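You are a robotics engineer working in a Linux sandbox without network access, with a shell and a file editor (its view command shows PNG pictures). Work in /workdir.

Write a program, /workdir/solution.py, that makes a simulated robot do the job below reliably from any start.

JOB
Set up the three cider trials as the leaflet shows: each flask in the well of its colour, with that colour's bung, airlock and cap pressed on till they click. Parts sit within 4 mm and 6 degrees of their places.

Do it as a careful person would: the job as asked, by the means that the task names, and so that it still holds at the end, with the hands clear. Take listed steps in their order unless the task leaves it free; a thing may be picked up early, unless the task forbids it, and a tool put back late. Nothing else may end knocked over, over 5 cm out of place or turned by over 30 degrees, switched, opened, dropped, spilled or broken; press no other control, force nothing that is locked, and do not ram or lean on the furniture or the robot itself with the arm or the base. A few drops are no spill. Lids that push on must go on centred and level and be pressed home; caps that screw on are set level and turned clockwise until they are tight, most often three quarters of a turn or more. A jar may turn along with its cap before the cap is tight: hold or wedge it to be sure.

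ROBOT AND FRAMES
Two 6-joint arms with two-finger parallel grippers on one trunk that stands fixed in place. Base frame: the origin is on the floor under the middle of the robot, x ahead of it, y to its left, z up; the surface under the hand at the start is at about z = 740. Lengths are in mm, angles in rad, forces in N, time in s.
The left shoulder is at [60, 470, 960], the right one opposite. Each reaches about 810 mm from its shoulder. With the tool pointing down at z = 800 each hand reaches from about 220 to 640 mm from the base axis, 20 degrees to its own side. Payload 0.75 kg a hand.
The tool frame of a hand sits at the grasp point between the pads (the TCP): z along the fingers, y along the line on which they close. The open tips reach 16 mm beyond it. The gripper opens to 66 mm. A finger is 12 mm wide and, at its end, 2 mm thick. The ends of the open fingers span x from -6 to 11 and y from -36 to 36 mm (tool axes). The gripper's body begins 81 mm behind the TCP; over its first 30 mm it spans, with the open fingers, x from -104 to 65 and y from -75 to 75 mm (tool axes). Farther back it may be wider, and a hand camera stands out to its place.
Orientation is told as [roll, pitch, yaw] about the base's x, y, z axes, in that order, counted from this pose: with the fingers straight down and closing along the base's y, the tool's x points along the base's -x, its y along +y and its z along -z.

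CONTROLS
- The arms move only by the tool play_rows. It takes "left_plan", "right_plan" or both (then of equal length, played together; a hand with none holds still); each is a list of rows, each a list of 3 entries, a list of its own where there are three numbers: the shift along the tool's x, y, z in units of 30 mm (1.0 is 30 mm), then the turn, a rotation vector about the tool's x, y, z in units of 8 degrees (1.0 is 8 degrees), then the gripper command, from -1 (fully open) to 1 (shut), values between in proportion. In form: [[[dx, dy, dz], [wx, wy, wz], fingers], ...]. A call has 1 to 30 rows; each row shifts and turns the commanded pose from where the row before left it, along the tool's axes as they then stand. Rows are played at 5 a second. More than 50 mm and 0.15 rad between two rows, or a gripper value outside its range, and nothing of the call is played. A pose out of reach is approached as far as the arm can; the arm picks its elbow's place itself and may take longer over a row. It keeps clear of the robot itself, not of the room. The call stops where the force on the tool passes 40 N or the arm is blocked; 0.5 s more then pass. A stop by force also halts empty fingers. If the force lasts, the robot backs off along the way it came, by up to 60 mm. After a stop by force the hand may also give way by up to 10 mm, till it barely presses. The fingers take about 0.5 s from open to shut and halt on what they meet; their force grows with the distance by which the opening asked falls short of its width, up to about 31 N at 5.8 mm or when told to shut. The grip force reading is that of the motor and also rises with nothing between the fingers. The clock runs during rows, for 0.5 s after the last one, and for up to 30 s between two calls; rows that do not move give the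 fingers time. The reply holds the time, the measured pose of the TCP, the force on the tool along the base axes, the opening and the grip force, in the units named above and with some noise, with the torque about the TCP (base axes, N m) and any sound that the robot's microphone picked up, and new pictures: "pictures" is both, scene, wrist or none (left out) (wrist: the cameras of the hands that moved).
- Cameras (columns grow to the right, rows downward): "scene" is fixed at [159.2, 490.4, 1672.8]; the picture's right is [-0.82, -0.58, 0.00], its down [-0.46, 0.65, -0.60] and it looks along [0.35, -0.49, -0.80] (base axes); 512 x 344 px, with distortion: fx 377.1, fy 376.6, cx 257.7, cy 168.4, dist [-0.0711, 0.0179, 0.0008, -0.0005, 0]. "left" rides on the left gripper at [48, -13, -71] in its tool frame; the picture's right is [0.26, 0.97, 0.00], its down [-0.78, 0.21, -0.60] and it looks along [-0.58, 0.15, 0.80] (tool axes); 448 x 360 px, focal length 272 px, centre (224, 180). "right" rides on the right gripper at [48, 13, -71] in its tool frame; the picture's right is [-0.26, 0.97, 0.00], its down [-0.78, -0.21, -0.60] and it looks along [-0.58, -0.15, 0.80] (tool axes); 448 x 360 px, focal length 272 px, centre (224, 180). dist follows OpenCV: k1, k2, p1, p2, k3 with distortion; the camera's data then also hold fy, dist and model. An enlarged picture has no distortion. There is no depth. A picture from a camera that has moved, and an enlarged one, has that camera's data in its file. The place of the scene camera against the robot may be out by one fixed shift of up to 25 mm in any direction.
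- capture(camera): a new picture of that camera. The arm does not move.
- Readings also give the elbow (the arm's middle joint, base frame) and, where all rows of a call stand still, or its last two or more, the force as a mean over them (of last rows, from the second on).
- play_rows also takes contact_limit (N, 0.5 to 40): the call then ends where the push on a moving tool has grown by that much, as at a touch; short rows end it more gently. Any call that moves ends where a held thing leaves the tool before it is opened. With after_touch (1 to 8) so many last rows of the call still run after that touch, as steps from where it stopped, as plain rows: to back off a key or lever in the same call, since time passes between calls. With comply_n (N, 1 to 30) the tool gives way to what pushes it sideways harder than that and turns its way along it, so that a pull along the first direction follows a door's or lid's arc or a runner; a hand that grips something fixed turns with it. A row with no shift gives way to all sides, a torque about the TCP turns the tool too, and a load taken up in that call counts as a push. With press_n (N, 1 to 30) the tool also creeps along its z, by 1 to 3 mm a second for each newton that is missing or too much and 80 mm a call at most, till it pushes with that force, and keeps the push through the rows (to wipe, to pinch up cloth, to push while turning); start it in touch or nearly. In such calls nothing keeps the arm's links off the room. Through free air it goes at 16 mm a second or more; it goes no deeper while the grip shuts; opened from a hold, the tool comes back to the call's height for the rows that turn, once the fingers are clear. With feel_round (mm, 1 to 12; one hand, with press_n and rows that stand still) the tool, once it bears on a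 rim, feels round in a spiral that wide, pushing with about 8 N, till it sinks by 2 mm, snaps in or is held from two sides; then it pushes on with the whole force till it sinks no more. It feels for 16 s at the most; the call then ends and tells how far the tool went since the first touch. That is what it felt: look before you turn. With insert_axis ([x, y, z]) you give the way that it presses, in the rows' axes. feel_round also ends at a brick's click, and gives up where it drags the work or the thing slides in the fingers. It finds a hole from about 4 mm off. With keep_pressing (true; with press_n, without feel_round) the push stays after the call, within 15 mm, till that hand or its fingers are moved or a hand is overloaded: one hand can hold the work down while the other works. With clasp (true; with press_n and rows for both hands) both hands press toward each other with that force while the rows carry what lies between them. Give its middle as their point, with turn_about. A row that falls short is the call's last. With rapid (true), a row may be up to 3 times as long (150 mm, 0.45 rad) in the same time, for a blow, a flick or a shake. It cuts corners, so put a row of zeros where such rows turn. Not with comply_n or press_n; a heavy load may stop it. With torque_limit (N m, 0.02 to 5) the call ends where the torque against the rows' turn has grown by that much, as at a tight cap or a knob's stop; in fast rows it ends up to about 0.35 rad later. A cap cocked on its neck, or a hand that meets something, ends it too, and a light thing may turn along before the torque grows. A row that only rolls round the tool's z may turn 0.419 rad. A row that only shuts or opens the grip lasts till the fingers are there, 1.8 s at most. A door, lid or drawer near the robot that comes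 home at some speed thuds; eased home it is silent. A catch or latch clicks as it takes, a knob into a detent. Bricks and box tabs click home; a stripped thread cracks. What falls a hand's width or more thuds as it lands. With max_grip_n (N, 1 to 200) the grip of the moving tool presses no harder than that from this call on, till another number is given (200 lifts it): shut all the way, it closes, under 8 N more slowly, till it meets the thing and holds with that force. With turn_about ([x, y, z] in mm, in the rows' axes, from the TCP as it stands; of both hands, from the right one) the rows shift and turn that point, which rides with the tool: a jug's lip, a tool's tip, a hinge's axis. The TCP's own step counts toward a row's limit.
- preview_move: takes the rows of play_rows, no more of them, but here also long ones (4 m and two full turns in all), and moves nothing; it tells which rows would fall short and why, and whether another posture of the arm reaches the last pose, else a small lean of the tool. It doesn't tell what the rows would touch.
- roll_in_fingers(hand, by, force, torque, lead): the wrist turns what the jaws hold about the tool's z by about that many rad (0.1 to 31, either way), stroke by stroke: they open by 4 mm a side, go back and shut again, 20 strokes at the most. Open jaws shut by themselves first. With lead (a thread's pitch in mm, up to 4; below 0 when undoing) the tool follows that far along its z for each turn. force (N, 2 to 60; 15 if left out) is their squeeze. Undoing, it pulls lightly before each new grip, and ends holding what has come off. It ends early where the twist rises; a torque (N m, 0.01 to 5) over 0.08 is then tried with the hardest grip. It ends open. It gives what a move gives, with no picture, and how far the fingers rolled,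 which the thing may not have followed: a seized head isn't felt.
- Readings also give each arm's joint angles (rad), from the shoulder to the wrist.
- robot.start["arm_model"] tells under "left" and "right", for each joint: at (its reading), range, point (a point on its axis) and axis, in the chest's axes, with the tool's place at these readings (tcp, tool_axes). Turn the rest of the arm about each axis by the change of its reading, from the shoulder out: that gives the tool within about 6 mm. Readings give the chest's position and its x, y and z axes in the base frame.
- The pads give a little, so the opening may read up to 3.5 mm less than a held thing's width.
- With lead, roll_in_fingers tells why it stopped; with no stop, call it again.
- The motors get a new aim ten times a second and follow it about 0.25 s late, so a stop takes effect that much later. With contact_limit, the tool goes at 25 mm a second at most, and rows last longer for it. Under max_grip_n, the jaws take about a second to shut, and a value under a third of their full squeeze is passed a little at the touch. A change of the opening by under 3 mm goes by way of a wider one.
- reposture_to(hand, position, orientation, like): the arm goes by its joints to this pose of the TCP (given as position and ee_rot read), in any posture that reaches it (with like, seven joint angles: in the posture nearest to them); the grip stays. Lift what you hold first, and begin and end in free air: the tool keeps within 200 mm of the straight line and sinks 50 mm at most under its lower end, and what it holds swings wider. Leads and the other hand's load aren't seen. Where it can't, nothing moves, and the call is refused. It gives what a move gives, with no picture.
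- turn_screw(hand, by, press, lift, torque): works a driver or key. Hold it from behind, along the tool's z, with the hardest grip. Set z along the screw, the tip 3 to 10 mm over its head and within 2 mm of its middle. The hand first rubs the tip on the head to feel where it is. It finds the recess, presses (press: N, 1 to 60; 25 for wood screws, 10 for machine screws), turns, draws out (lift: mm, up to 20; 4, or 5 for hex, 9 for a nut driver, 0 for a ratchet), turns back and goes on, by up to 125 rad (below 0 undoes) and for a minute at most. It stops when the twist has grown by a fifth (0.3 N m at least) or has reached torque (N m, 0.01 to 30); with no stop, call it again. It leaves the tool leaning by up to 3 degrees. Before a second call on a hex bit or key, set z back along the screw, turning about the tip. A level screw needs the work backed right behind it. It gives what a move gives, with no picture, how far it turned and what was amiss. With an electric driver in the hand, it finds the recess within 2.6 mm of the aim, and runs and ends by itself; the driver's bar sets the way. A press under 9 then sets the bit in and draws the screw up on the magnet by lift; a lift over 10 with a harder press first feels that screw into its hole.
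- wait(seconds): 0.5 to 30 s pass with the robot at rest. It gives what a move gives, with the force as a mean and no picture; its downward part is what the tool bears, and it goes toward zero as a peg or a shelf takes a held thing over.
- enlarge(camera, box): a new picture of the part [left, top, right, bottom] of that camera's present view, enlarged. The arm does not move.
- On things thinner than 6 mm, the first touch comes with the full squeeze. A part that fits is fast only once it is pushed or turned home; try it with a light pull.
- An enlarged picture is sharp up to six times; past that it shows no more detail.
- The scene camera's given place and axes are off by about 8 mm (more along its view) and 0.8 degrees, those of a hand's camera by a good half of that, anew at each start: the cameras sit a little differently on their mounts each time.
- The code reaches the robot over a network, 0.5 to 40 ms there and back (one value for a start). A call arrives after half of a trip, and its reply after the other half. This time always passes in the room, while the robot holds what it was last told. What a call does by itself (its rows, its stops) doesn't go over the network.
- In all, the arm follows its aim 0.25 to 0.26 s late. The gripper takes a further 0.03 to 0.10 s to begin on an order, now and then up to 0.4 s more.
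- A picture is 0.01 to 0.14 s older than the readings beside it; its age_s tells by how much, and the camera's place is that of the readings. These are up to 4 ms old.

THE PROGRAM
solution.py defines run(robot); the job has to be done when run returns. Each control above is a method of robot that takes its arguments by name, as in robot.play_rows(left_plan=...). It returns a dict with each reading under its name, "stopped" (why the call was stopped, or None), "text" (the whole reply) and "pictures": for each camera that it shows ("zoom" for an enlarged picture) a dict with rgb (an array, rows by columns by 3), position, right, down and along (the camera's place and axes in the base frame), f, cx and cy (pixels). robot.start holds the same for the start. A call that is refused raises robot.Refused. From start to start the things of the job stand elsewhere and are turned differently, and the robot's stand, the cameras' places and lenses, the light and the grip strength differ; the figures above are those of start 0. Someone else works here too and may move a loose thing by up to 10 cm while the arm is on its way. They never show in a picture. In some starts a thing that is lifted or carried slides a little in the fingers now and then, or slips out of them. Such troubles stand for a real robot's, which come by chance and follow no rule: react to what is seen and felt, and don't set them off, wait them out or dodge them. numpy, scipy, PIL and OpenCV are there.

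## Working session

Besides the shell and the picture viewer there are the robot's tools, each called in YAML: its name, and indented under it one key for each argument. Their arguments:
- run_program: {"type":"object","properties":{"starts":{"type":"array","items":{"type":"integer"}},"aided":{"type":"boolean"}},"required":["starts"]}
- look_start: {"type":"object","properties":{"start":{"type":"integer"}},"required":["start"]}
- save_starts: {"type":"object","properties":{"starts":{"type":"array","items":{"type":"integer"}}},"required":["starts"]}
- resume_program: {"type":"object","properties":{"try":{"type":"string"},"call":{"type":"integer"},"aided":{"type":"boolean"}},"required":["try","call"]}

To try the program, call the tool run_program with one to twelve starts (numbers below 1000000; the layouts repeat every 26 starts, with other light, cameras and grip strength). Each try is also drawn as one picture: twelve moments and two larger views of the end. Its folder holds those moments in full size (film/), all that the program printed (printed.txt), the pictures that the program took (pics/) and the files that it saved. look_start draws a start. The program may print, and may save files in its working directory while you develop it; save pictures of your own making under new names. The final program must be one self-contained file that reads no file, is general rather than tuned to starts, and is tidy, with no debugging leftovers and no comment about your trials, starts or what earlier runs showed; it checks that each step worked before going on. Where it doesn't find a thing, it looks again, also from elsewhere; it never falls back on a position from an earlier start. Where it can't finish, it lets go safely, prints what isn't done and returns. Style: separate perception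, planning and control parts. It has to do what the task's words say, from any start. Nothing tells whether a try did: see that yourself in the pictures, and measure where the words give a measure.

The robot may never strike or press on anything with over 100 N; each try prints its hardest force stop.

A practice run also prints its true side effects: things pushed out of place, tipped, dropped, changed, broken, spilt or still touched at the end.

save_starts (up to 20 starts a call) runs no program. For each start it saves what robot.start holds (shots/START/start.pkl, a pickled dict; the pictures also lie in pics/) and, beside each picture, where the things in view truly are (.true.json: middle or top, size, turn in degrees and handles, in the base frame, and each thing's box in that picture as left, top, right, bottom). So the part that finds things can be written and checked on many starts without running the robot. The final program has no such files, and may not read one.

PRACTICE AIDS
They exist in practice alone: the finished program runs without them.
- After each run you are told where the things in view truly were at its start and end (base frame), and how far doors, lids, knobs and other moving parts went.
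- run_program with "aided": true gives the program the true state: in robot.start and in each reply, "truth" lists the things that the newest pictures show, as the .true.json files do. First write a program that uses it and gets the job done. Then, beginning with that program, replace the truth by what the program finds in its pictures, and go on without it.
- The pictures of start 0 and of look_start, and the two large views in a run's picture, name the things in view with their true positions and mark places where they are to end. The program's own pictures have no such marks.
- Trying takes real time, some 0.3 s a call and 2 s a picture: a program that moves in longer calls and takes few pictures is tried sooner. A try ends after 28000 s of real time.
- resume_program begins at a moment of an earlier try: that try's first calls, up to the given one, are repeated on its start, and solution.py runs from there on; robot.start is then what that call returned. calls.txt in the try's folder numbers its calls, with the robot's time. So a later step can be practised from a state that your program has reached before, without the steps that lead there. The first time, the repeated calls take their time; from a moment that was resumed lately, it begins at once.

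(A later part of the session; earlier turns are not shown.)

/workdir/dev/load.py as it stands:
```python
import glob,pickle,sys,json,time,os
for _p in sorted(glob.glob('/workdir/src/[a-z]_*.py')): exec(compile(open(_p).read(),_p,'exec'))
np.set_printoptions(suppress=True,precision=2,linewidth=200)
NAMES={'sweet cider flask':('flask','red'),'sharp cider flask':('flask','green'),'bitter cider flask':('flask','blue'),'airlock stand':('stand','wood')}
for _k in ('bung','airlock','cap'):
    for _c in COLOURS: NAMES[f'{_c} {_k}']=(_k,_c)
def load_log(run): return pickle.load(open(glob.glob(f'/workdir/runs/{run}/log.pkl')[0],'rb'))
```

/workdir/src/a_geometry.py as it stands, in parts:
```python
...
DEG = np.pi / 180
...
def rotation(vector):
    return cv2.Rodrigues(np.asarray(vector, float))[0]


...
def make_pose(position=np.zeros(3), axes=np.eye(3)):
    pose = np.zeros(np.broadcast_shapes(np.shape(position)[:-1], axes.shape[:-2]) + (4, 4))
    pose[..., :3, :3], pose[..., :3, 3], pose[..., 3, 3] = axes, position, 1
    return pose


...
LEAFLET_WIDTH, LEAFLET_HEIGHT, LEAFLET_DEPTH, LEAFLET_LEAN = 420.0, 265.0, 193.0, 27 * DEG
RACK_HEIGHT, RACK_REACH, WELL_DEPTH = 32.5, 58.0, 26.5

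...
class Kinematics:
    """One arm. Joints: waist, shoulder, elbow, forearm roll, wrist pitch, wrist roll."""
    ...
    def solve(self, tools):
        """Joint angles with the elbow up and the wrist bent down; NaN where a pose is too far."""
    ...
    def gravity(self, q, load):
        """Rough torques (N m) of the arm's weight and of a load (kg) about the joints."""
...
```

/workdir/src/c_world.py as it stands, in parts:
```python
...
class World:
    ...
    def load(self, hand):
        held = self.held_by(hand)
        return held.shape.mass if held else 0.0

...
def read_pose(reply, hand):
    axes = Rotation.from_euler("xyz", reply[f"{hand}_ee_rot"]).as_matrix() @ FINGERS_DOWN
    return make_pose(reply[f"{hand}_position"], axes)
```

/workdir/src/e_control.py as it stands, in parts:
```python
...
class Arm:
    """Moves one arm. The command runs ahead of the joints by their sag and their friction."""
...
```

```bash
cd /workdir; sed -n '/CHECKPOINT survey/,$p' runs/009_start14/notes.txt | cut -c1-260
```

```text
CHECKPOINT survey after call 34
[35] travel right n=1 to [ 514. -308.  860.] z [ 0. -0. -1.] off [-1.36 -1.03  0.34] [-0.17 -0.05  0.1 ] 
[36] around right gf+
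[37] close right green flask=True  green flask: est-true [ 1.26 -4.31 -0.13] tilt est 0.1 true 0 over seat [ 111.79 -291.53   -5.98]
True 0.16387938223876722 0.2980386365478571
[38] open right 66 -> 66.4 grip 0.1
[39] travel right n=2 to [ 609. -294.  898.] z [ 0.33  0.09 -0.94] off [-3.31  0.68 -3.02] [-0.15  0.1   0.12] 
[40] slide right off [3.25 0.27 1.3 ] [ 0.1  -0.13  0.01] F [-0.2  0.6  0.9] 
[41] slide right off [-1.21 -1.96 -5.31] [-0.3   0.59 -0.07] F [-1.3 -1.   0.7] 
[42] slide right off [-0.11 -0.77 -3.85] [ 0.12  0.46 -0.23] F [-0.5 -0.2 -2.6] 
[43] slide right off [ 0.51 -0.64  0.46] [ 0.04 -0.09 -0.13] F [ 3.9  0.5 -1.2] 
[44] open right 0 -> 33.0 grip 33.4
[45] slide right off [ -3.81  -0.87 -12.78] [-0.16  1.19 -0.07] F [ 0.2  0.4 -8.2] 
[46] travel right n=2 to [501.  -0. 924.] z [ 0.25  0.24 -0.94] off [0.94 1.08 5.63] [ 0.11 -0.67  0.2 ] 
[47] close right green flask=None  green flask: est-true [ 3.13 -2.61  0.7 ] tilt est 0.9 true 1 over seat [ 2.5   1.45 56.85]
[48] slide right off [-0.84  1.39  2.52] [ 0.09 -0.27  0.56] F [-3.5 -3.6 -6. ] 
[49] travel left n=1 to [276.  99. 847.] z [ 0.43 -0.25 -0.87] off [-0.62  2.2  -1.93] [ 0.17 -0.03  0.29] 
[50] around left gw- rw- bw- gf+ ra+ gc+ bc+
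[51] close left green flask=True | green well=True  green flask: est-true [ 1.77 -3.29  0.23] tilt est 0.5 true 0 over seat [-0.29  0.47 40.42]
[52] travel left n=3 to [524. 160. 833.] z [-0.12 -0.49 -0.86] off [-1.6  -3.24  2.29] [-0.72 -0.05  0.45] 
[53] around left gw- rw+ gf+ rf+ gb+ bc+
[54] close left green flask=True | green well=True  green flask: est-true [ 2.35 -3.97 -0.18] tilt est 0.1 true 0 over seat [-0.03 -0.33 39.05]
[55] slide right off [1.07 0.88 4.35] [ 0.29 -0.27 -0.1 ] F [ 1.7  1.9 -2.9] 
[56] slide right off [-0.72 -0.75 -4.56] [-0.13  0.13  0.16] F [ 2.6  2.2 -4.1] 
[57] slide right off [-1.18 -1.75 -2.55] [-0.53  0.29  0.08] F [-2.4 -3.9 -6. ] 
[58] close left green flask=True | green well=True  green flask: est-true [ 2.18 -3.86 -0.18] tilt est 0.6 true 0 over seat [-1.52 -2.89 30.07]
[59] slide right off [-0.02 -0.16  0.62] [-0.17  0.04  0.03] F [-2.6 -4.3 -6.8] 
[60] slide right off [-0.34  0.41 -2.19] [ 0.27 -0.01 -0.05] F [-0.2  0.1 -4.6] 
[61] slide right off [-0.39 -0.41  0.62] [-0.16  0.12  0.05] F [-2.5 -2.5 -4.3] 
[62] slide right off [1.64 1.2  7.33] [ 0.37 -0.32 -0.01] F [0.8 0.9 6.6] 
[63] open right 66 -> 66.4 grip 0.1
[64] slide right off [0.68 1.05 1.01] [ 0.57 -0.56  0.19] F [-0.7  0.1 -1.4] 
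[65] open right 66 -> 66.4 grip 0.1
[66] close left green flask=True | green well=False  green flask: est-true [ 1.57 -6.31 -1.99] tilt est 0.3 true 0 over seat [ 0.13 -1.25  2.46]
[67] travel left n=1 to [603. 148. 841.] z [ 0.23 -0.12 -0.97] off [1.68 1.23 1.55] [ 0.25 -0.1   0.04] 
[68] around left gb+
[69] close left green bung=True  green bung: est-true [ 4.11 -4.84  0.48] tilt est 0.0 true 0 over seat [ 170.53  113.74 -123.04] true rel [168. 112. -61.] est rel [170.53 113.47 -58.54]
[70] travel left n=1 to [637. 129. 832.] z [ 0.35 -0.35 -0.87] off [-1.   -2.75  0.13] [ 0.29 -0.09 -0.5 ] 
[71] around left gb+
[72] close left green bung=True  green bung: est-true [ 4.08 -4.92  0.46] tilt est 0.0 true 0 over seat [ 170.49  113.67 -123.06] true rel [168. 112. -61.] est rel [170.49 113.4  -58.56]
True 0.5062766808855008 1.432693252980075
[73] open left 66 -> 66.2 grip 0.0
[74] travel left n=1 to [668. 110. 816.] z [ 0.5  -0.5  -0.71] off [1.12 0.11 1.44] [-0.06 -0.1  -0.1 ] 
[76] slide left off [-0.26  0.65 -2.12] [0.03 0.38 0.05] F [-5.3  2.8  1.4] 
[78] slide left off [ 1.89  1.76 -0.75] [ 0.08 -0.32  0.51] F [-4.2  2.5  1.9] 
[79] slide left off [ 1.31 -0.22 -0.17] [-0.04 -0.45 -0.11] F [ 1.5 -0.9 -1.1] 
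[80] slide left off [-1.85  0.1  -3.13] [ 0.11  0.4  -0.41] F [ 6.  -1.8 -1.6] 
[81] slide left off [-0.4   0.02 -0.93] [0.08 0.01 0.15] F [ 2.4 -1.5 -2.5] 
[82] open left 0 -> 32.6 grip 32.3
[83] slide left off [-2.07  0.08 -4.58] [-0.16  0.   -0.33] F [ 6.3 -2.6 -3.9] 
[84] travel right n=1 to [ 330. -498. 1064.] z [ 0.01 -0.   -1.  ] off [-0.23  2.04  3.9 ] [-0.22 -0.39  0.43] 
[85] travel left n=2 to [496.  -3. 938.] z [ 0.5  -0.48 -0.72] off [-0.06  0.78 -4.59] [0.76 0.91 0.33] 
[86] close left green bung=True  green bung: est-true [ 2.39 -4.46 -1.77] tilt est 0.5 true 1 over seat [-0.21  1.27 40.71] true rel [ -1.  -1. 105.] est rel [ -0.2    0.87 105.21]
[87] slide left off [0.43 1.26 1.94] [-0.12  0.03  0.31] F [ 0.5 -0.2  1.4] 
[88] travel right n=1 to [ 410. -218.  962.] z [ 0.06  0.25 -0.97] off [ 0.47 -4.82 -1.74] [-0.23  0.28 -0.55] 
[89] around right gw+ rw+ bw+ gf+ gb+ rb+ ga+ ba+ gc+ rc+ bc+ ws+
[90] close right green bung=True | green flask=True  green bung: est-true [ 2.71 -4.2  -2.02] tilt est 0.9 true 1 over seat [-1.72 -1.11 25.55] true rel [-2. -1. 91.] est rel [-1.53 -1.52 90.04]
[91] travel right n=2 to [255.  27. 905.] z [ 0.51  0.01 -0.86] off [ 1.68 -0.44  3.44] [ 0.52 -0.58  0.35] 
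[92] around right gw- rw+ bw- gf+ rf+ gb+ ra+ gc+ bc+
[93] close right green bung=True | green flask=True  green bung: est-true [ 1.81 -4.95 -0.79] tilt est 1.0 true 1 over seat [-2.57 -1.09 24.14] true rel [-2. -1. 89.] est rel [-2.25 -1.47 88.63]
[94] slide left off [-0.83 -1.29  2.45] [-0.14  0.07 -0.13] F [-0.3 -1.2  1.4] 
[95] slide left off [ 0.47 -1.09 -0.68] [ 0.01 -0.01 -0.03] F [ 0.4 -0.3  1.3] 
[96] slide left off [ 0.64 -0.21 -1.02] [ 0.16 -0.15  0.1 ] F [ 3.1 -3.4 -0.7] 
[97] close right green bung=True | green flask=True  green bung: est-true [ 2.16 -4.83 -0.93] tilt est 0.4 true 1 over seat [ 0.87 -0.07 19.98] true rel [ 1.  0. 85.] est rel [ 1.06 -0.35 84.48]
[98] slide left off [ 0.21  0.78 -2.74] [0.41 0.19 0.09] F [ 4.1 -4.5 -0.6] 
[99] slide left off [-0.52 -0.85 -0.46] [-0.36  0.31  0.09] F [ 3.2 -3.9 -1.2] 
[100] slide left off [-0.72 -0.64 -0.56] [-0.4   0.27  0.09] F [ 4.3 -4.1 -0.8] 
CHECKPOINT bung after call 100
```

```bash
cd /workdir; sed -i 's/32.5, 58.0, 26.5/32.5, 58.0, 22.5/' src/a_geometry.py; cat > dev/lagan.py <<'E'
exec(open('/workdir/dev/load.py').read())
np.set_printoptions(precision=1,formatter={'float':lambda v:f'{v:6.1f}'})
def series(run,h):
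    log=load_log(run); st=log[0][2]; k=Kinematics(st['arm_model'][h],np.array(st['chest position'])); T=read_pose(st,h); out=[]
    for i,(name,a,r) in enumerate(log):
        if name=='play_rows' and h+'_plan' in a:
            for d,w,g in a[h+'_plan']: T=T@make_pose(np.array(d)*30,rotation(np.array(w)*8*DEG))
            q=k.solve(read_pose(r,h)); out.append((i,len(a[h+'_plan']),k.solve(T),q,k.gravity(q,0),r[h+'_opening']))
    return out
if __name__=='__main__':
  for h,lo,hi in (('right',39,65),('left',73,101)):
    S=series(sys.argv[1],h)
    for p,c in zip(S,S[1:]):
        if lo<=c[0]<=hi: print(c[0],c[1],'dcmd',(c[2]-p[2])*1e3,'dq',(c[3]-p[3])*1e3,'lag',(c[2]-c[3]+Arm.SAG*c[4])*1e3)
E
python dev/lagan.py 009_start14
```

```text
39 6 dcmd [ -26.8   62.3 -209.4  -31.2 -209.6  -17.1] dq [ -24.3   59.0 -190.3  -27.2 -216.5  -14.6] lag [  -5.1   36.3  -26.6  -18.5    9.0    1.3]
40 6 dcmd [  -4.6   37.9   33.4    1.7  -62.2    0.0] dq [  -5.6   46.5    0.8    4.0  -52.5   -3.9] lag [  -4.1   28.1    6.0  -20.8   -0.7    5.2]
41 3 dcmd [   6.4   16.0   32.3   -3.7  -37.4   12.4] dq [  -0.3   15.6   34.4   -4.7  -35.8    4.1] lag [   2.5   28.5    3.8  -19.7   -2.3   13.5]
42 2 dcmd [   2.6  -26.1  -13.8    3.0   -1.5   -0.1] dq [  -0.4    0.4   -5.0    7.0    0.3   -0.4] lag [   5.5    2.1   -4.9  -23.8   -4.1   13.9]
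43 2 dcmd [   2.5   -7.9   13.8   -5.1   -1.7    0.6] dq [   1.2   -8.6    2.5   -5.2   -2.6    1.5] lag [   6.8    2.7    6.4  -23.7   -3.1   12.9]
44 1 dcmd [   0.0    0.0    0.0    0.0    0.0    0.0] dq [   2.1    1.7   -3.4   -4.6    5.9    5.1] lag [   4.8    1.0    9.8  -19.0   -9.0    7.9]
45 7 dcmd [   1.5  -54.6  -75.1    6.7  116.4  -15.6] dq [  -0.7  -41.2  -45.5    7.4  107.5   -5.2] lag [   7.0  -12.6  -19.6  -19.7   -0.2   -2.5]
46 16 dcmd [ 505.5  306.6 -592.0   17.7  292.2  -37.9] dq [ 508.3  285.2 -622.6    4.1  305.7  -32.9] lag [   4.1   12.7   11.2   -6.3  -13.6   -7.5]
48 2 dcmd [  -7.8    5.1   48.6    8.1  -42.2   -3.6] dq [  -0.1    0.6   49.9    8.2  -43.6   -9.5] lag [  -3.6   17.1    9.9   -6.5  -12.2   -1.6]
55 2 dcmd [   3.7    2.8   16.5   -2.8  -19.5    3.9] dq [  -2.0    8.4   -1.9   -0.8   -9.4    2.1] lag [   2.0   11.7   28.4   -8.5  -22.3    0.3]
56 2 dcmd [   0.8    0.4   12.0    2.8   -5.5  -11.0] dq [  -0.3   -2.1   31.3    1.9  -19.2   -4.8] lag [   3.1   14.1    9.0   -7.6   -8.6   -5.9]
57 2 dcmd [   2.8    1.6  -17.6   -2.7   12.8   10.9] dq [   0.5    1.2  -10.6   -3.3   16.4    1.8] lag [   5.5   14.5    2.1   -7.0  -12.3    3.2]
59 2 dcmd [  -2.2  -11.5   -3.1    4.2   -6.1   -3.1] dq [  -0.0    1.1  -10.6    2.0    1.5   -0.8] lag [   3.2    1.9    9.6   -4.8  -19.9    0.9]
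60 3 dcmd [  -3.2   17.3   48.1    1.4  -49.0    2.5] dq [  -0.4    0.0   59.1    4.3  -65.2    0.9] lag [   0.4   19.2   -1.4   -7.8   -3.6    2.4]
61 2 dcmd [   0.8    8.2   22.6   -3.5  -16.2    1.6] dq [   0.2    8.2    6.7   -3.5   -7.8   -0.3] lag [   1.1   19.2   14.4   -7.7  -12.0    4.3]
62 3 dcmd [  -1.6    8.3   23.9    2.9  -35.7    0.3] dq [  -0.9    5.2    7.1    1.0  -24.4   -0.7] lag [   0.4   22.4   31.2   -5.8  -23.4    5.3]
63 1 dcmd [   0.0    0.0    0.0    0.0    0.0    0.0] dq [   0.3    0.8   -1.4    2.5    4.5    1.2] lag [   0.1   21.6   32.6   -8.3  -27.9    4.1]
64 7 dcmd [   1.1  -49.4 -119.4    1.5  131.0  -12.4] dq [   0.0  -23.0 -106.2    1.3  115.3   -4.5] lag [   1.1   -4.9   19.4   -8.2  -12.1   -3.7]
65 1 dcmd [   0.0    0.0    0.0    0.0    0.0    0.0] dq [  -0.1   -2.3    3.5    0.0   -3.2   -0.2] lag [   1.2   -2.7   16.0   -8.2   -8.9   -3.6]
73 1 dcmd [   0.0    0.0    0.0    0.0    0.0    0.0] dq [   0.2   -0.4    2.2   -0.4   -1.7    0.7] lag [   6.3   26.0   22.0    0.3   -9.8    7.3]
74 3 dcmd [  16.1   55.6   68.7 -284.9 -341.2  254.9] dq [  17.2   52.2   64.0 -279.8 -337.9  250.8] lag [   5.1   29.8   26.7   -3.4  -12.7   11.3]
76 6 dcmd [  -6.9   54.0  -15.7  -44.5  -43.9   49.3] dq [  -0.4   56.9   -5.4  -40.6  -38.7   41.5] lag [  -1.5   27.0   16.4   -7.4  -18.0   19.2]
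78 2 dcmd [  -1.0   25.6   -7.6  -22.5  -21.6   27.3] dq [   0.1   22.9   -3.0  -12.4  -31.9   16.6] lag [  -2.6   29.7   11.8  -17.7   -7.6   29.8]
79 2 dcmd [  -1.3  -18.1    0.1   -8.8   10.1    9.2] dq [  -0.8    1.7   -4.2  -14.5    4.5   19.8] lag [  -3.1    9.9   16.1  -11.9   -2.0   19.3]
80 2 dcmd [  -0.4   -8.0   13.4    6.4    5.7  -11.7] dq [   0.3   -0.7    5.8   -4.0   11.5    2.4] lag [  -3.8    2.5   23.7   -1.3   -7.9    5.2]
81 2 dcmd [  -0.8   -3.2  -13.5    9.7   -6.0  -12.8] dq [  -1.9   -3.1    1.1   14.3   -9.7  -18.4] lag [  -2.7    2.5    9.1   -6.0   -4.2   10.9]
82 1 dcmd [   0.0    0.0    0.0    0.0    0.0    0.0] dq [  -0.6    0.6   -3.2   -3.3    4.7   -0.2] lag [  -2.1    1.8   12.3   -2.6   -8.9   11.0]
83 7 dcmd [  -0.6  -87.5   30.4   72.7   61.5  -83.8] dq [   0.4  -87.3   33.6   40.8   48.8  -45.3] lag [  -3.1    1.4    9.2   29.5    3.9  -27.4]
85 16 dcmd [-369.8 -415.2  358.0  587.1   10.1 -800.6] dq [-368.7 -423.3  356.5  612.0   19.0 -824.3] lag [  -4.3    5.2   10.9   -0.3   -4.5   -3.7]
87 2 dcmd [  -0.9   44.4   17.3    7.4  -39.2  -13.9] dq [   0.5   13.4   19.9   10.4  -37.6  -17.3] lag [  -5.8   36.3    8.2   -3.2   -6.1   -0.4]
94 2 dcmd [  12.5    2.2   15.3   -3.5  -27.0    9.3] dq [   2.0    3.5   12.9  -10.2  -24.5    9.8] lag [   4.7   35.0   10.6    3.6   -8.6   -0.9]
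95 2 dcmd [   1.5    2.2    4.3    7.2   -5.3  -11.1] dq [   0.9    6.9   -1.7    7.2   -3.8   -5.3] lag [   5.4   30.4   16.6    3.6  -10.1   -6.7]
96 2 dcmd [   0.6  -26.1    6.3   -1.7   -1.6   -0.0] dq [  -0.2   -1.2    3.4   10.6   -1.5   -9.1] lag [   6.3    5.5   19.5   -8.8  -10.2    2.3]
98 2 dcmd [   0.2   -4.1    4.4   -6.7   -2.0    5.3] dq [   0.5    0.3    2.6   -1.9    3.1   -0.0] lag [   6.0    1.1   21.3  -13.5  -15.3    7.7]
99 2 dcmd [  -2.4   -4.5    1.8   -4.9   -5.1    3.4] dq [  -0.3   -3.3    1.5  -15.5   -7.1    6.2] lag [   3.9   -0.1   21.6   -2.7  -13.3    4.9]
100 2 dcmd [  -0.0   -1.2    0.3   11.4    2.1  -11.3] dq [  -0.0   -1.1    2.9    0.9   -2.7   -1.0] lag [   3.9   -0.2   19.1    7.7   -8.5   -5.4]
```

```bash
cd /workdir && wc -l src/*.py dev/*.py && cat src/a_geometry.py
```

```text
   325 src/a_geometry.py
   392 src/b_perception.py
   434 src/c_world.py
   413 src/d_planning.py
   148 src/e_control.py
   187 src/f_skills.py
    50 dev/ba0.py
    47 dev/base.py
     3 dev/build.py
    15 dev/colstat.py
    25 dev/cover.py
    14 dev/crops.py
    23 dev/e1.py
    31 dev/e2.py
    52 dev/fitfinger.py
    21 dev/fitflask.py
    33 dev/fitshape.py
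    27 dev/fitshape2.py
    16 dev/fric.py
    15 dev/fric2.py
    15 dev/fric3.py
    21 dev/grip.py
    27 dev/kin0.py
    14 dev/lagan.py
     6 dev/lay.py
     7 dev/load.py
    10 dev/mont.py
    12 dev/montage.py
    61 dev/rec.py
    15 dev/s1.py
     7 dev/s2.py
    15 dev/s3.py
    16 dev/sim0.py
    55 dev/surv.py
    45 dev/vis0.py
    15 dev/why.py
  2612 total
"""Sets up the three cider trials: flasks into their wells, then bungs, airlocks and caps.

The parts of this file, in order:
  geometry    poses, convex solids, the shapes of the things and of the hand, arm kinematics
  perception  outlines found in the hand cameras' pictures, and a filter that estimates from
              them where the things are and how far the arms' readings are off
  planning    grasps, places to set a thing down, viewpoints and collision-free paths
  control     arm moves with friction fed forward, grips and presses
  job         the leaflet's steps, each one checked before the next

Lengths are in mm, angles in rad, forces in N. A pose is a 4 x 4 matrix.
"""
import contextlib
import functools
import itertools
from dataclasses import dataclass, field

import cv2
import numpy as np
from scipy import ndimage
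from scipy.spatial import ConvexHull
from scipy.spatial.transform import Rotation

# ======================================================================================
# Geometry
# ======================================================================================

DEG = np.pi / 180
UP = np.array([0.0, 0.0, 1.0])
TABLE = 740.0
TABLE_AREA = ((190.0, 860.0), (-720.0, 720.0))
HANDS = ("left", "right")
SIDE = {"left": 1, "right": -1}
COLOURS = ("green", "red", "blue")
FINGERS_DOWN = np.diag([-1.0, 1.0, -1.0])
FULL_OPENING = 66.0


def other(hand):
    return HANDS[1 - HANDS.index(hand)]


def norm(vector):
    return float(np.linalg.norm(vector))


def rotation(vector):
    return cv2.Rodrigues(np.asarray(vector, float))[0]


def rotation_vector(matrix):
    return Rotation.from_matrix(matrix[:3, :3]).as_rotvec()


def turn_about(axis, angles):
    """Rotation matrices about a coordinate axis."""
    i, j = (axis + 1) % 3, (axis + 2) % 3
    matrices = np.zeros(np.shape(angles) + (3, 3))
    matrices[..., axis, axis] = 1
    matrices[..., i, i] = matrices[..., j, j] = np.cos(angles)
    matrices[..., j, i] = np.sin(angles)
    matrices[..., i, j] = -matrices[..., j, i]
    return matrices


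turn_x, turn_y, turn_z = (functools.partial(turn_about, axis) for axis in range(3))


def make_pose(position=np.zeros(3), axes=np.eye(3)):
    pose = np.zeros(np.broadcast_shapes(np.shape(position)[:-1], axes.shape[:-2]) + (4, 4))
    pose[..., :3, :3], pose[..., :3, 3], pose[..., 3, 3] = axes, position, 1
    return pose


def inverse(pose):
    return make_pose(-pose[:3, :3].T @ pose[:3, 3], pose[:3, :3].T)


def transform(pose, points):
    return points @ pose[:3, :3].T + pose[:3, 3]


def shifted(pose, shift):
    return make_pose(pose[..., :3, 3] + shift, pose[..., :3, :3])


def blend(start, end, share):
    turn = rotation(share * rotation_vector(end @ inverse(start)))
    return make_pose(start[:3, 3] + share * (end[:3, 3] - start[:3, 3]), turn @ start[:3, :3])


def angle_between(a, b):
    return float(np.arctan2(norm(np.cross(a, b)), a @ b))


def shortest_turn(a, b):
    """The rotation that takes direction a to direction b."""
    axis = np.cross(a, b)
    return rotation(axis / max(norm(axis), 1e-9) * angle_between(a, b))


def leaning(azimuth, tilt):
    """Tool axes with the fingers leaning from straight down towards the azimuth."""
    return turn_z(azimuth) @ turn_y(-tilt) @ FINGERS_DOWN


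def lying(azimuth):
    """Axes of a thing on its side: z level towards the azimuth, y up."""
    along = np.array([np.cos(azimuth), np.sin(azimuth), 0.0])
    return np.stack([np.cross(UP, along), UP, along], axis=1)


def azimuth_of(vector):
    return float(np.arctan2(vector[1], vector[0]))


def circle(radius, z, count):
    angles = np.linspace(0, 2 * np.pi, count, endpoint=False)
    return np.stack([radius * np.cos(angles), radius * np.sin(angles), np.full(count, z)], axis=1)


def revolved(profile, count=16):
    return np.vstack([circle(radius, z, count) for radius, z in profile])


def box(xs, ys, zs):
    return np.array(list(itertools.product(xs, ys, zs)), float)


class Solid:
    """A convex body, given by its corners."""

    def __init__(self, corners, planes=None):
        if planes is None:
            planes = np.unique(ConvexHull(corners).equations.round(5), axis=0)
        self.corners, self.planes = corners, planes
        self.centre = corners.mean(axis=0)
        self.radius = np.linalg.norm(corners - self.centre, axis=1).max()

    def at(self, pose):
        normals = self.planes[:, :3] @ pose[:3, :3].T
        offsets = self.planes[:, 3] - normals @ pose[:3, 3]
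        return Solid(transform(pose, self.corners), np.column_stack([normals, offsets]))

    def distance(self, points):
        return (points @ self.planes[:, :3].T + self.planes[:, 3]).max(axis=1)

    def hides(self, eye, points, margin):
        """Which lines of sight pass through the body grown by the margin."""
        start = self.planes[:, :3] @ eye + self.planes[:, 3] - margin
        slope = (points - eye) @ self.planes[:, :3].T
        crossing = -start / np.where(np.abs(slope) < 1e-9, 1e-9, slope)
        enter = np.where(slope < 0, crossing, 0).max(axis=1)
        leave = np.where(slope >= 0, crossing, 1).min(axis=1)
        return np.maximum(enter, 0) < np.minimum(leave, 1)

    def surface(self, spacing):
        """Points spread over the faces, about the given distance apart."""
        points = [self.corners]
        for a, b, c in self.corners[ConvexHull(self.corners).simplices]:
            steps = int(np.ceil(max(norm(a - b), norm(b - c), norm(c - a)) / spacing * 2))
            points += [[a + (b - a) * i / steps + (c - a) * j / steps]
                       for i in range(steps + 1) for j in range(steps + 1 - i)]
        points = np.vstack(points)
        _, first = np.unique(np.round(points / spacing), axis=0, return_index=True)
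        return points[np.union1d(first, np.arange(len(self.corners)))]


class Shape:
    """A kind of thing, with z along its axis from its foot: its body and its coloured parts."""

    def __init__(self, body, marks=(), height=0.0, width=0.0, mass=0.0):
        self.body = [Solid(corners) for corners in body]
        self.marks = list(marks)
        self.height, self.width, self.mass = height, width, mass
        self.skin = np.vstack([solid.surface(12) for solid in self.body] or [np.zeros((1, 3))])


PLUG, HEAD = [(10.5, 0), (12.4, 6), (12.4, 15)], [(17, 15), (17, 28), (16, 29)]
STEM, COLLAR = [(3, 0), (3.8, 4), (3.8, 14)], [(7.8, 14), (7.8, 30)]
CUP = [(8, 30), (16, 34.5), (16, 76)]
LID = [(19.5, 0), (19.5, 14.5), (18.5, 16)]
BELLY, NECK = [(40, 0), (40, 80), (18, 98)], [(18, 98), (18, 130)]
BAND_RADIUS, BAND_HEIGHTS = 40.2, (35.0, 60.0)
RING_RADII = (44.3, 50.4)
BLOCK = box((-26, 26), (-10, 10), (-85, 85))
LEAFLET_WIDTH, LEAFLET_HEIGHT, LEAFLET_DEPTH, LEAFLET_LEAN = 420.0, 265.0, 193.0, 27 * DEG
RACK_HEIGHT, RACK_REACH, WELL_DEPTH = 32.5, 58.0, 22.5

SHAPES = {
    "flask": Shape([revolved(BELLY), revolved(NECK)],
                   [revolved([(BAND_RADIUS, z) for z in BAND_HEIGHTS], 36)], 130, 36, 0.4),
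    "bung": Shape([revolved(PLUG), revolved(HEAD)],
                  [revolved(PLUG, 36), revolved(HEAD, 36)], 29, 34, 0.02),
    "airlock": Shape([revolved(STEM), revolved(COLLAR), revolved(CUP)],
                     [revolved(STEM, 24), revolved(COLLAR, 24)], 76, 32, 0.02),
    "cap": Shape([revolved(LID)], [revolved(LID, 36)], 16, 39, 0.01),
    "well": Shape([], [circle(RING_RADII[1], 0, 36)]),
    "stand": Shape([BLOCK], [BLOCK]),
}
STACK = ("flask", "bung", "airlock", "cap")
REST_HEIGHT = {"flask": 0, "bung": 0, "airlock": 16, "cap": 0, "well": RACK_HEIGHT, "stand": 10}
LYING_KINDS = ("airlock", "stand")

# The hand in its tool frame. A finger is given from its pad outwards, along +y.
TIP_Z, TIP_X = 14.7, (-0.3, 9.1)
FINGER_END = np.array([(x, y, TIP_Z) for x in TIP_X for y in (-0.35, 2.6)]
                      + [(-12.6, 2.6, -24), (20.5, 2.6, -24), (-12.6, 17.3, -24), (17.5, 17.3, -24)])
FINGER_ROOT = np.vstack([FINGER_END[4:], box((-29, 31), (3, 28), (-50, -58)),
                         box((-24, 24), (3, 26), (-80,))])
FINGER = [Solid(FINGER_END), Solid(FINGER_ROOT)]
HAND_BODY = [Solid(corners) for corners in (
    box((-25, 25), (-75, 75), (-102, -80)),
    box((-28, 28), (-26, 26), (-225, -102)),
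    np.vstack([box((-104, -70), (-25, 25), (-135, -104)), box((-60, -25), (-25, 25), (-146, -120))]),
    np.vstack([box((44, 68), (-27, 27), (-82,)), box((56,), (-27, 27), (-94, -70)),
               box((25,), (-10, 10), (-98, -88))]))]
FINGER_SKIN = np.vstack([FINGER[0].surface(6), FINGER[1].surface(14)])
BODY_SKIN = np.vstack([solid.surface(16) for solid in HAND_BODY])
FOREARM_RADIUS = 38.0


def finger_frames(opening):
    """The frames of the two fingers in the tool frame; the second one is mirrored."""
    return [make_pose([0, side * opening / 2, 0], np.diag([1.0, side, 1.0])) for side in (1, -1)]


def finger_solids(tool, opening):
    return [solid.at(tool @ frame) for frame in finger_frames(opening) for solid in FINGER]


def hand_skin(opening):
    return np.vstack([transform(frame, FINGER_SKIN) for frame in finger_frames(opening)] + [BODY_SKIN])


class Kinematics:
    """One arm. Joints: waist, shoulder, elbow, forearm roll, wrist pitch, wrist roll."""

    TOOL_AXES = np.array([[0.0, 0, 1], [0, 1, 0], [-1, 0, 0]])
    JOINTS = [0, 1, 3, 4, 5, 6]
    LEAST_WRIST_BEND = 0.22
    LEAST_ELBOW_BEND = 0.26
    MOST_FOREARM_ROLL = 2.0

    def __init__(self, model, chest):
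        points = np.array(model["point"]) + chest
        self.shoulder = points[1]
        upper_arm = points[3] - points[1]
        self.upper, self.fore = norm(upper_arm), norm(points[5] - points[3])
        self.hand = norm(np.array(model["tcp"]) + chest - points[5])
        mirror = np.sign(model["axis"][0][2])
        self.signs = np.array([mirror, 1, 1, mirror, 1, mirror])
        waist, shoulder = self.from_reading(model["at"])[:2]
        self.crank = np.arctan2(upper_arm @ turn_z(waist)[:, 0], upper_arm[2]) - shoulder
        ranges = np.sort(np.array(model["range"])[self.JOINTS] * self.signs[:, None], axis=1)
        self.low, self.high = ranges[:, 0] + 0.1, ranges[:, 1] - 0.1
        self.low[2], self.low[4] = self.crank + self.LEAST_ELBOW_BEND, self.LEAST_WRIST_BEND
        self.low[3], self.high[3] = -self.MOST_FOREARM_ROLL, self.MOST_FOREARM_ROLL

    def from_reading(self, angles):
        return np.array(angles)[self.JOINTS] * self.signs

    def links(self, q):
        """The elbow, the wrist, the forearm's axes and the tool's pose."""
        waist = turn_z(q[0])
        elbow = self.shoulder + waist @ turn_y(q[1] + self.crank)[:, 2] * self.upper
        forearm = waist @ turn_y(q[1] + q[2] - np.pi / 2)
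        wrist = elbow + forearm[:, 0] * self.fore
        axes = forearm @ turn_x(q[3]) @ turn_y(q[4]) @ turn_x(q[5]) @ self.TOOL_AXES
        return elbow, wrist, forearm, make_pose(wrist + axes[:, 2] * self.hand, axes)

    def forward(self, q):
        return self.links(q)[3]

    def solve(self, tools):
        """Joint angles with the elbow up and the wrist bent down; NaN where a pose is too far."""
        to_wrist = tools[..., :3, 3] - tools[..., :3, 2] * self.hand - self.shoulder
        span = np.linalg.norm(to_wrist, axis=-1)
        span = np.where((span > 100) & (span < self.upper + self.fore), span, np.nan)
        bend = np.arccos((span ** 2 - self.upper ** 2 - self.fore ** 2) / (2 * self.upper * self.fore))
        lift = np.arctan2(self.fore * np.sin(bend), self.upper + self.fore * np.cos(bend))
        waist, elbow = np.arctan2(to_wrist[..., 1], to_wrist[..., 0]), bend + self.crank
        shoulder = np.arccos(to_wrist[..., 2] / span) - lift - self.crank
        forearm = turn_z(waist) @ turn_y(shoulder + elbow - np.pi / 2)
        m = np.swapaxes(forearm, -1, -2) @ tools[..., :3, :3] @ self.TOOL_AXES.T
        return np.stack([waist, shoulder, elbow, np.arctan2(m[..., 1, 0], -m[..., 2, 0]),
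                         np.arccos(np.clip(m[..., 0, 0], -1, 1)), np.arctan2(m[..., 0, 1], m[..., 0, 2])], axis=-1)

    def allows(self, q):
        """Whether postures keep clear of the joints' ends and of singularities."""
        return np.all((q >= self.low) & (q <= self.high), axis=-1)

    def strain(self, q, pressing):
        """How ill postures suit fine work: stretched, near a singularity, or soft in the forearm's roll."""
        stretched = np.maximum(0.6 - (q[..., 2] - self.crank), 0) / 0.34
        straight_wrist = np.maximum(0.5 - q[..., 4], 0) / 0.28
        sway = np.abs(np.sin(q[..., 3]) * np.sin(q[..., 4]))
        return (0.6 * stretched ** 2 + 0.6 * straight_wrist ** 2 + (4 if pressing else 0.5) * sway
                + 0.2 * q[..., 3] ** 2 + 0.05 * q[..., 5] ** 2)

    def effort(self, a, b):
        """About how far the hand moves between two postures, with its turn counted in."""
        poses = [self.forward(q) for q in (a, (a + b) / 2, b)]
        steps = [inverse(first) @ second for first, second in zip(poses, poses[1:])]
        return sum(max(norm(step[:3, 3]), 200 * norm(rotation_vector(step))) for step in steps)

    def gravity(self, q, load):
        """Rough torques (N m) of the arm's weight and of a load (kg) about the joints."""
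        elbow, wrist, forearm, tool = self.links(q)
        masses = [(0.8, (self.shoulder + elbow) / 2), (0.7, (elbow + wrist) / 2),
                  (0.8, tool[:3, 3] - 120 * tool[:3, 2]), (load, tool[:3, 3])]
        joints = [(forearm[:, 1], self.shoulder, 0), (forearm[:, 1], elbow, 1),
                  (forearm[:, 0], wrist, 2), (forearm @ turn_x(q[3])[:, 1], wrist, 2)]
        torques = np.zeros(6)
        for j, (axis, pivot, first) in enumerate(joints, start=1):
            lever = sum(mass * (centre - pivot) for mass, centre in masses[first:])
            torques[j] = 9.81e-3 * (lever[0] * axis[1] - lever[1] * axis[0])
        return torques

    def forearm_solid(self, q):
        elbow, _, forearm, _ = self.links(q)
        sides = (-FOREARM_RADIUS, FOREARM_RADIUS)
        return Solid(transform(make_pose(elbow, forearm), box((-40, self.fore), sides, sides)))
```

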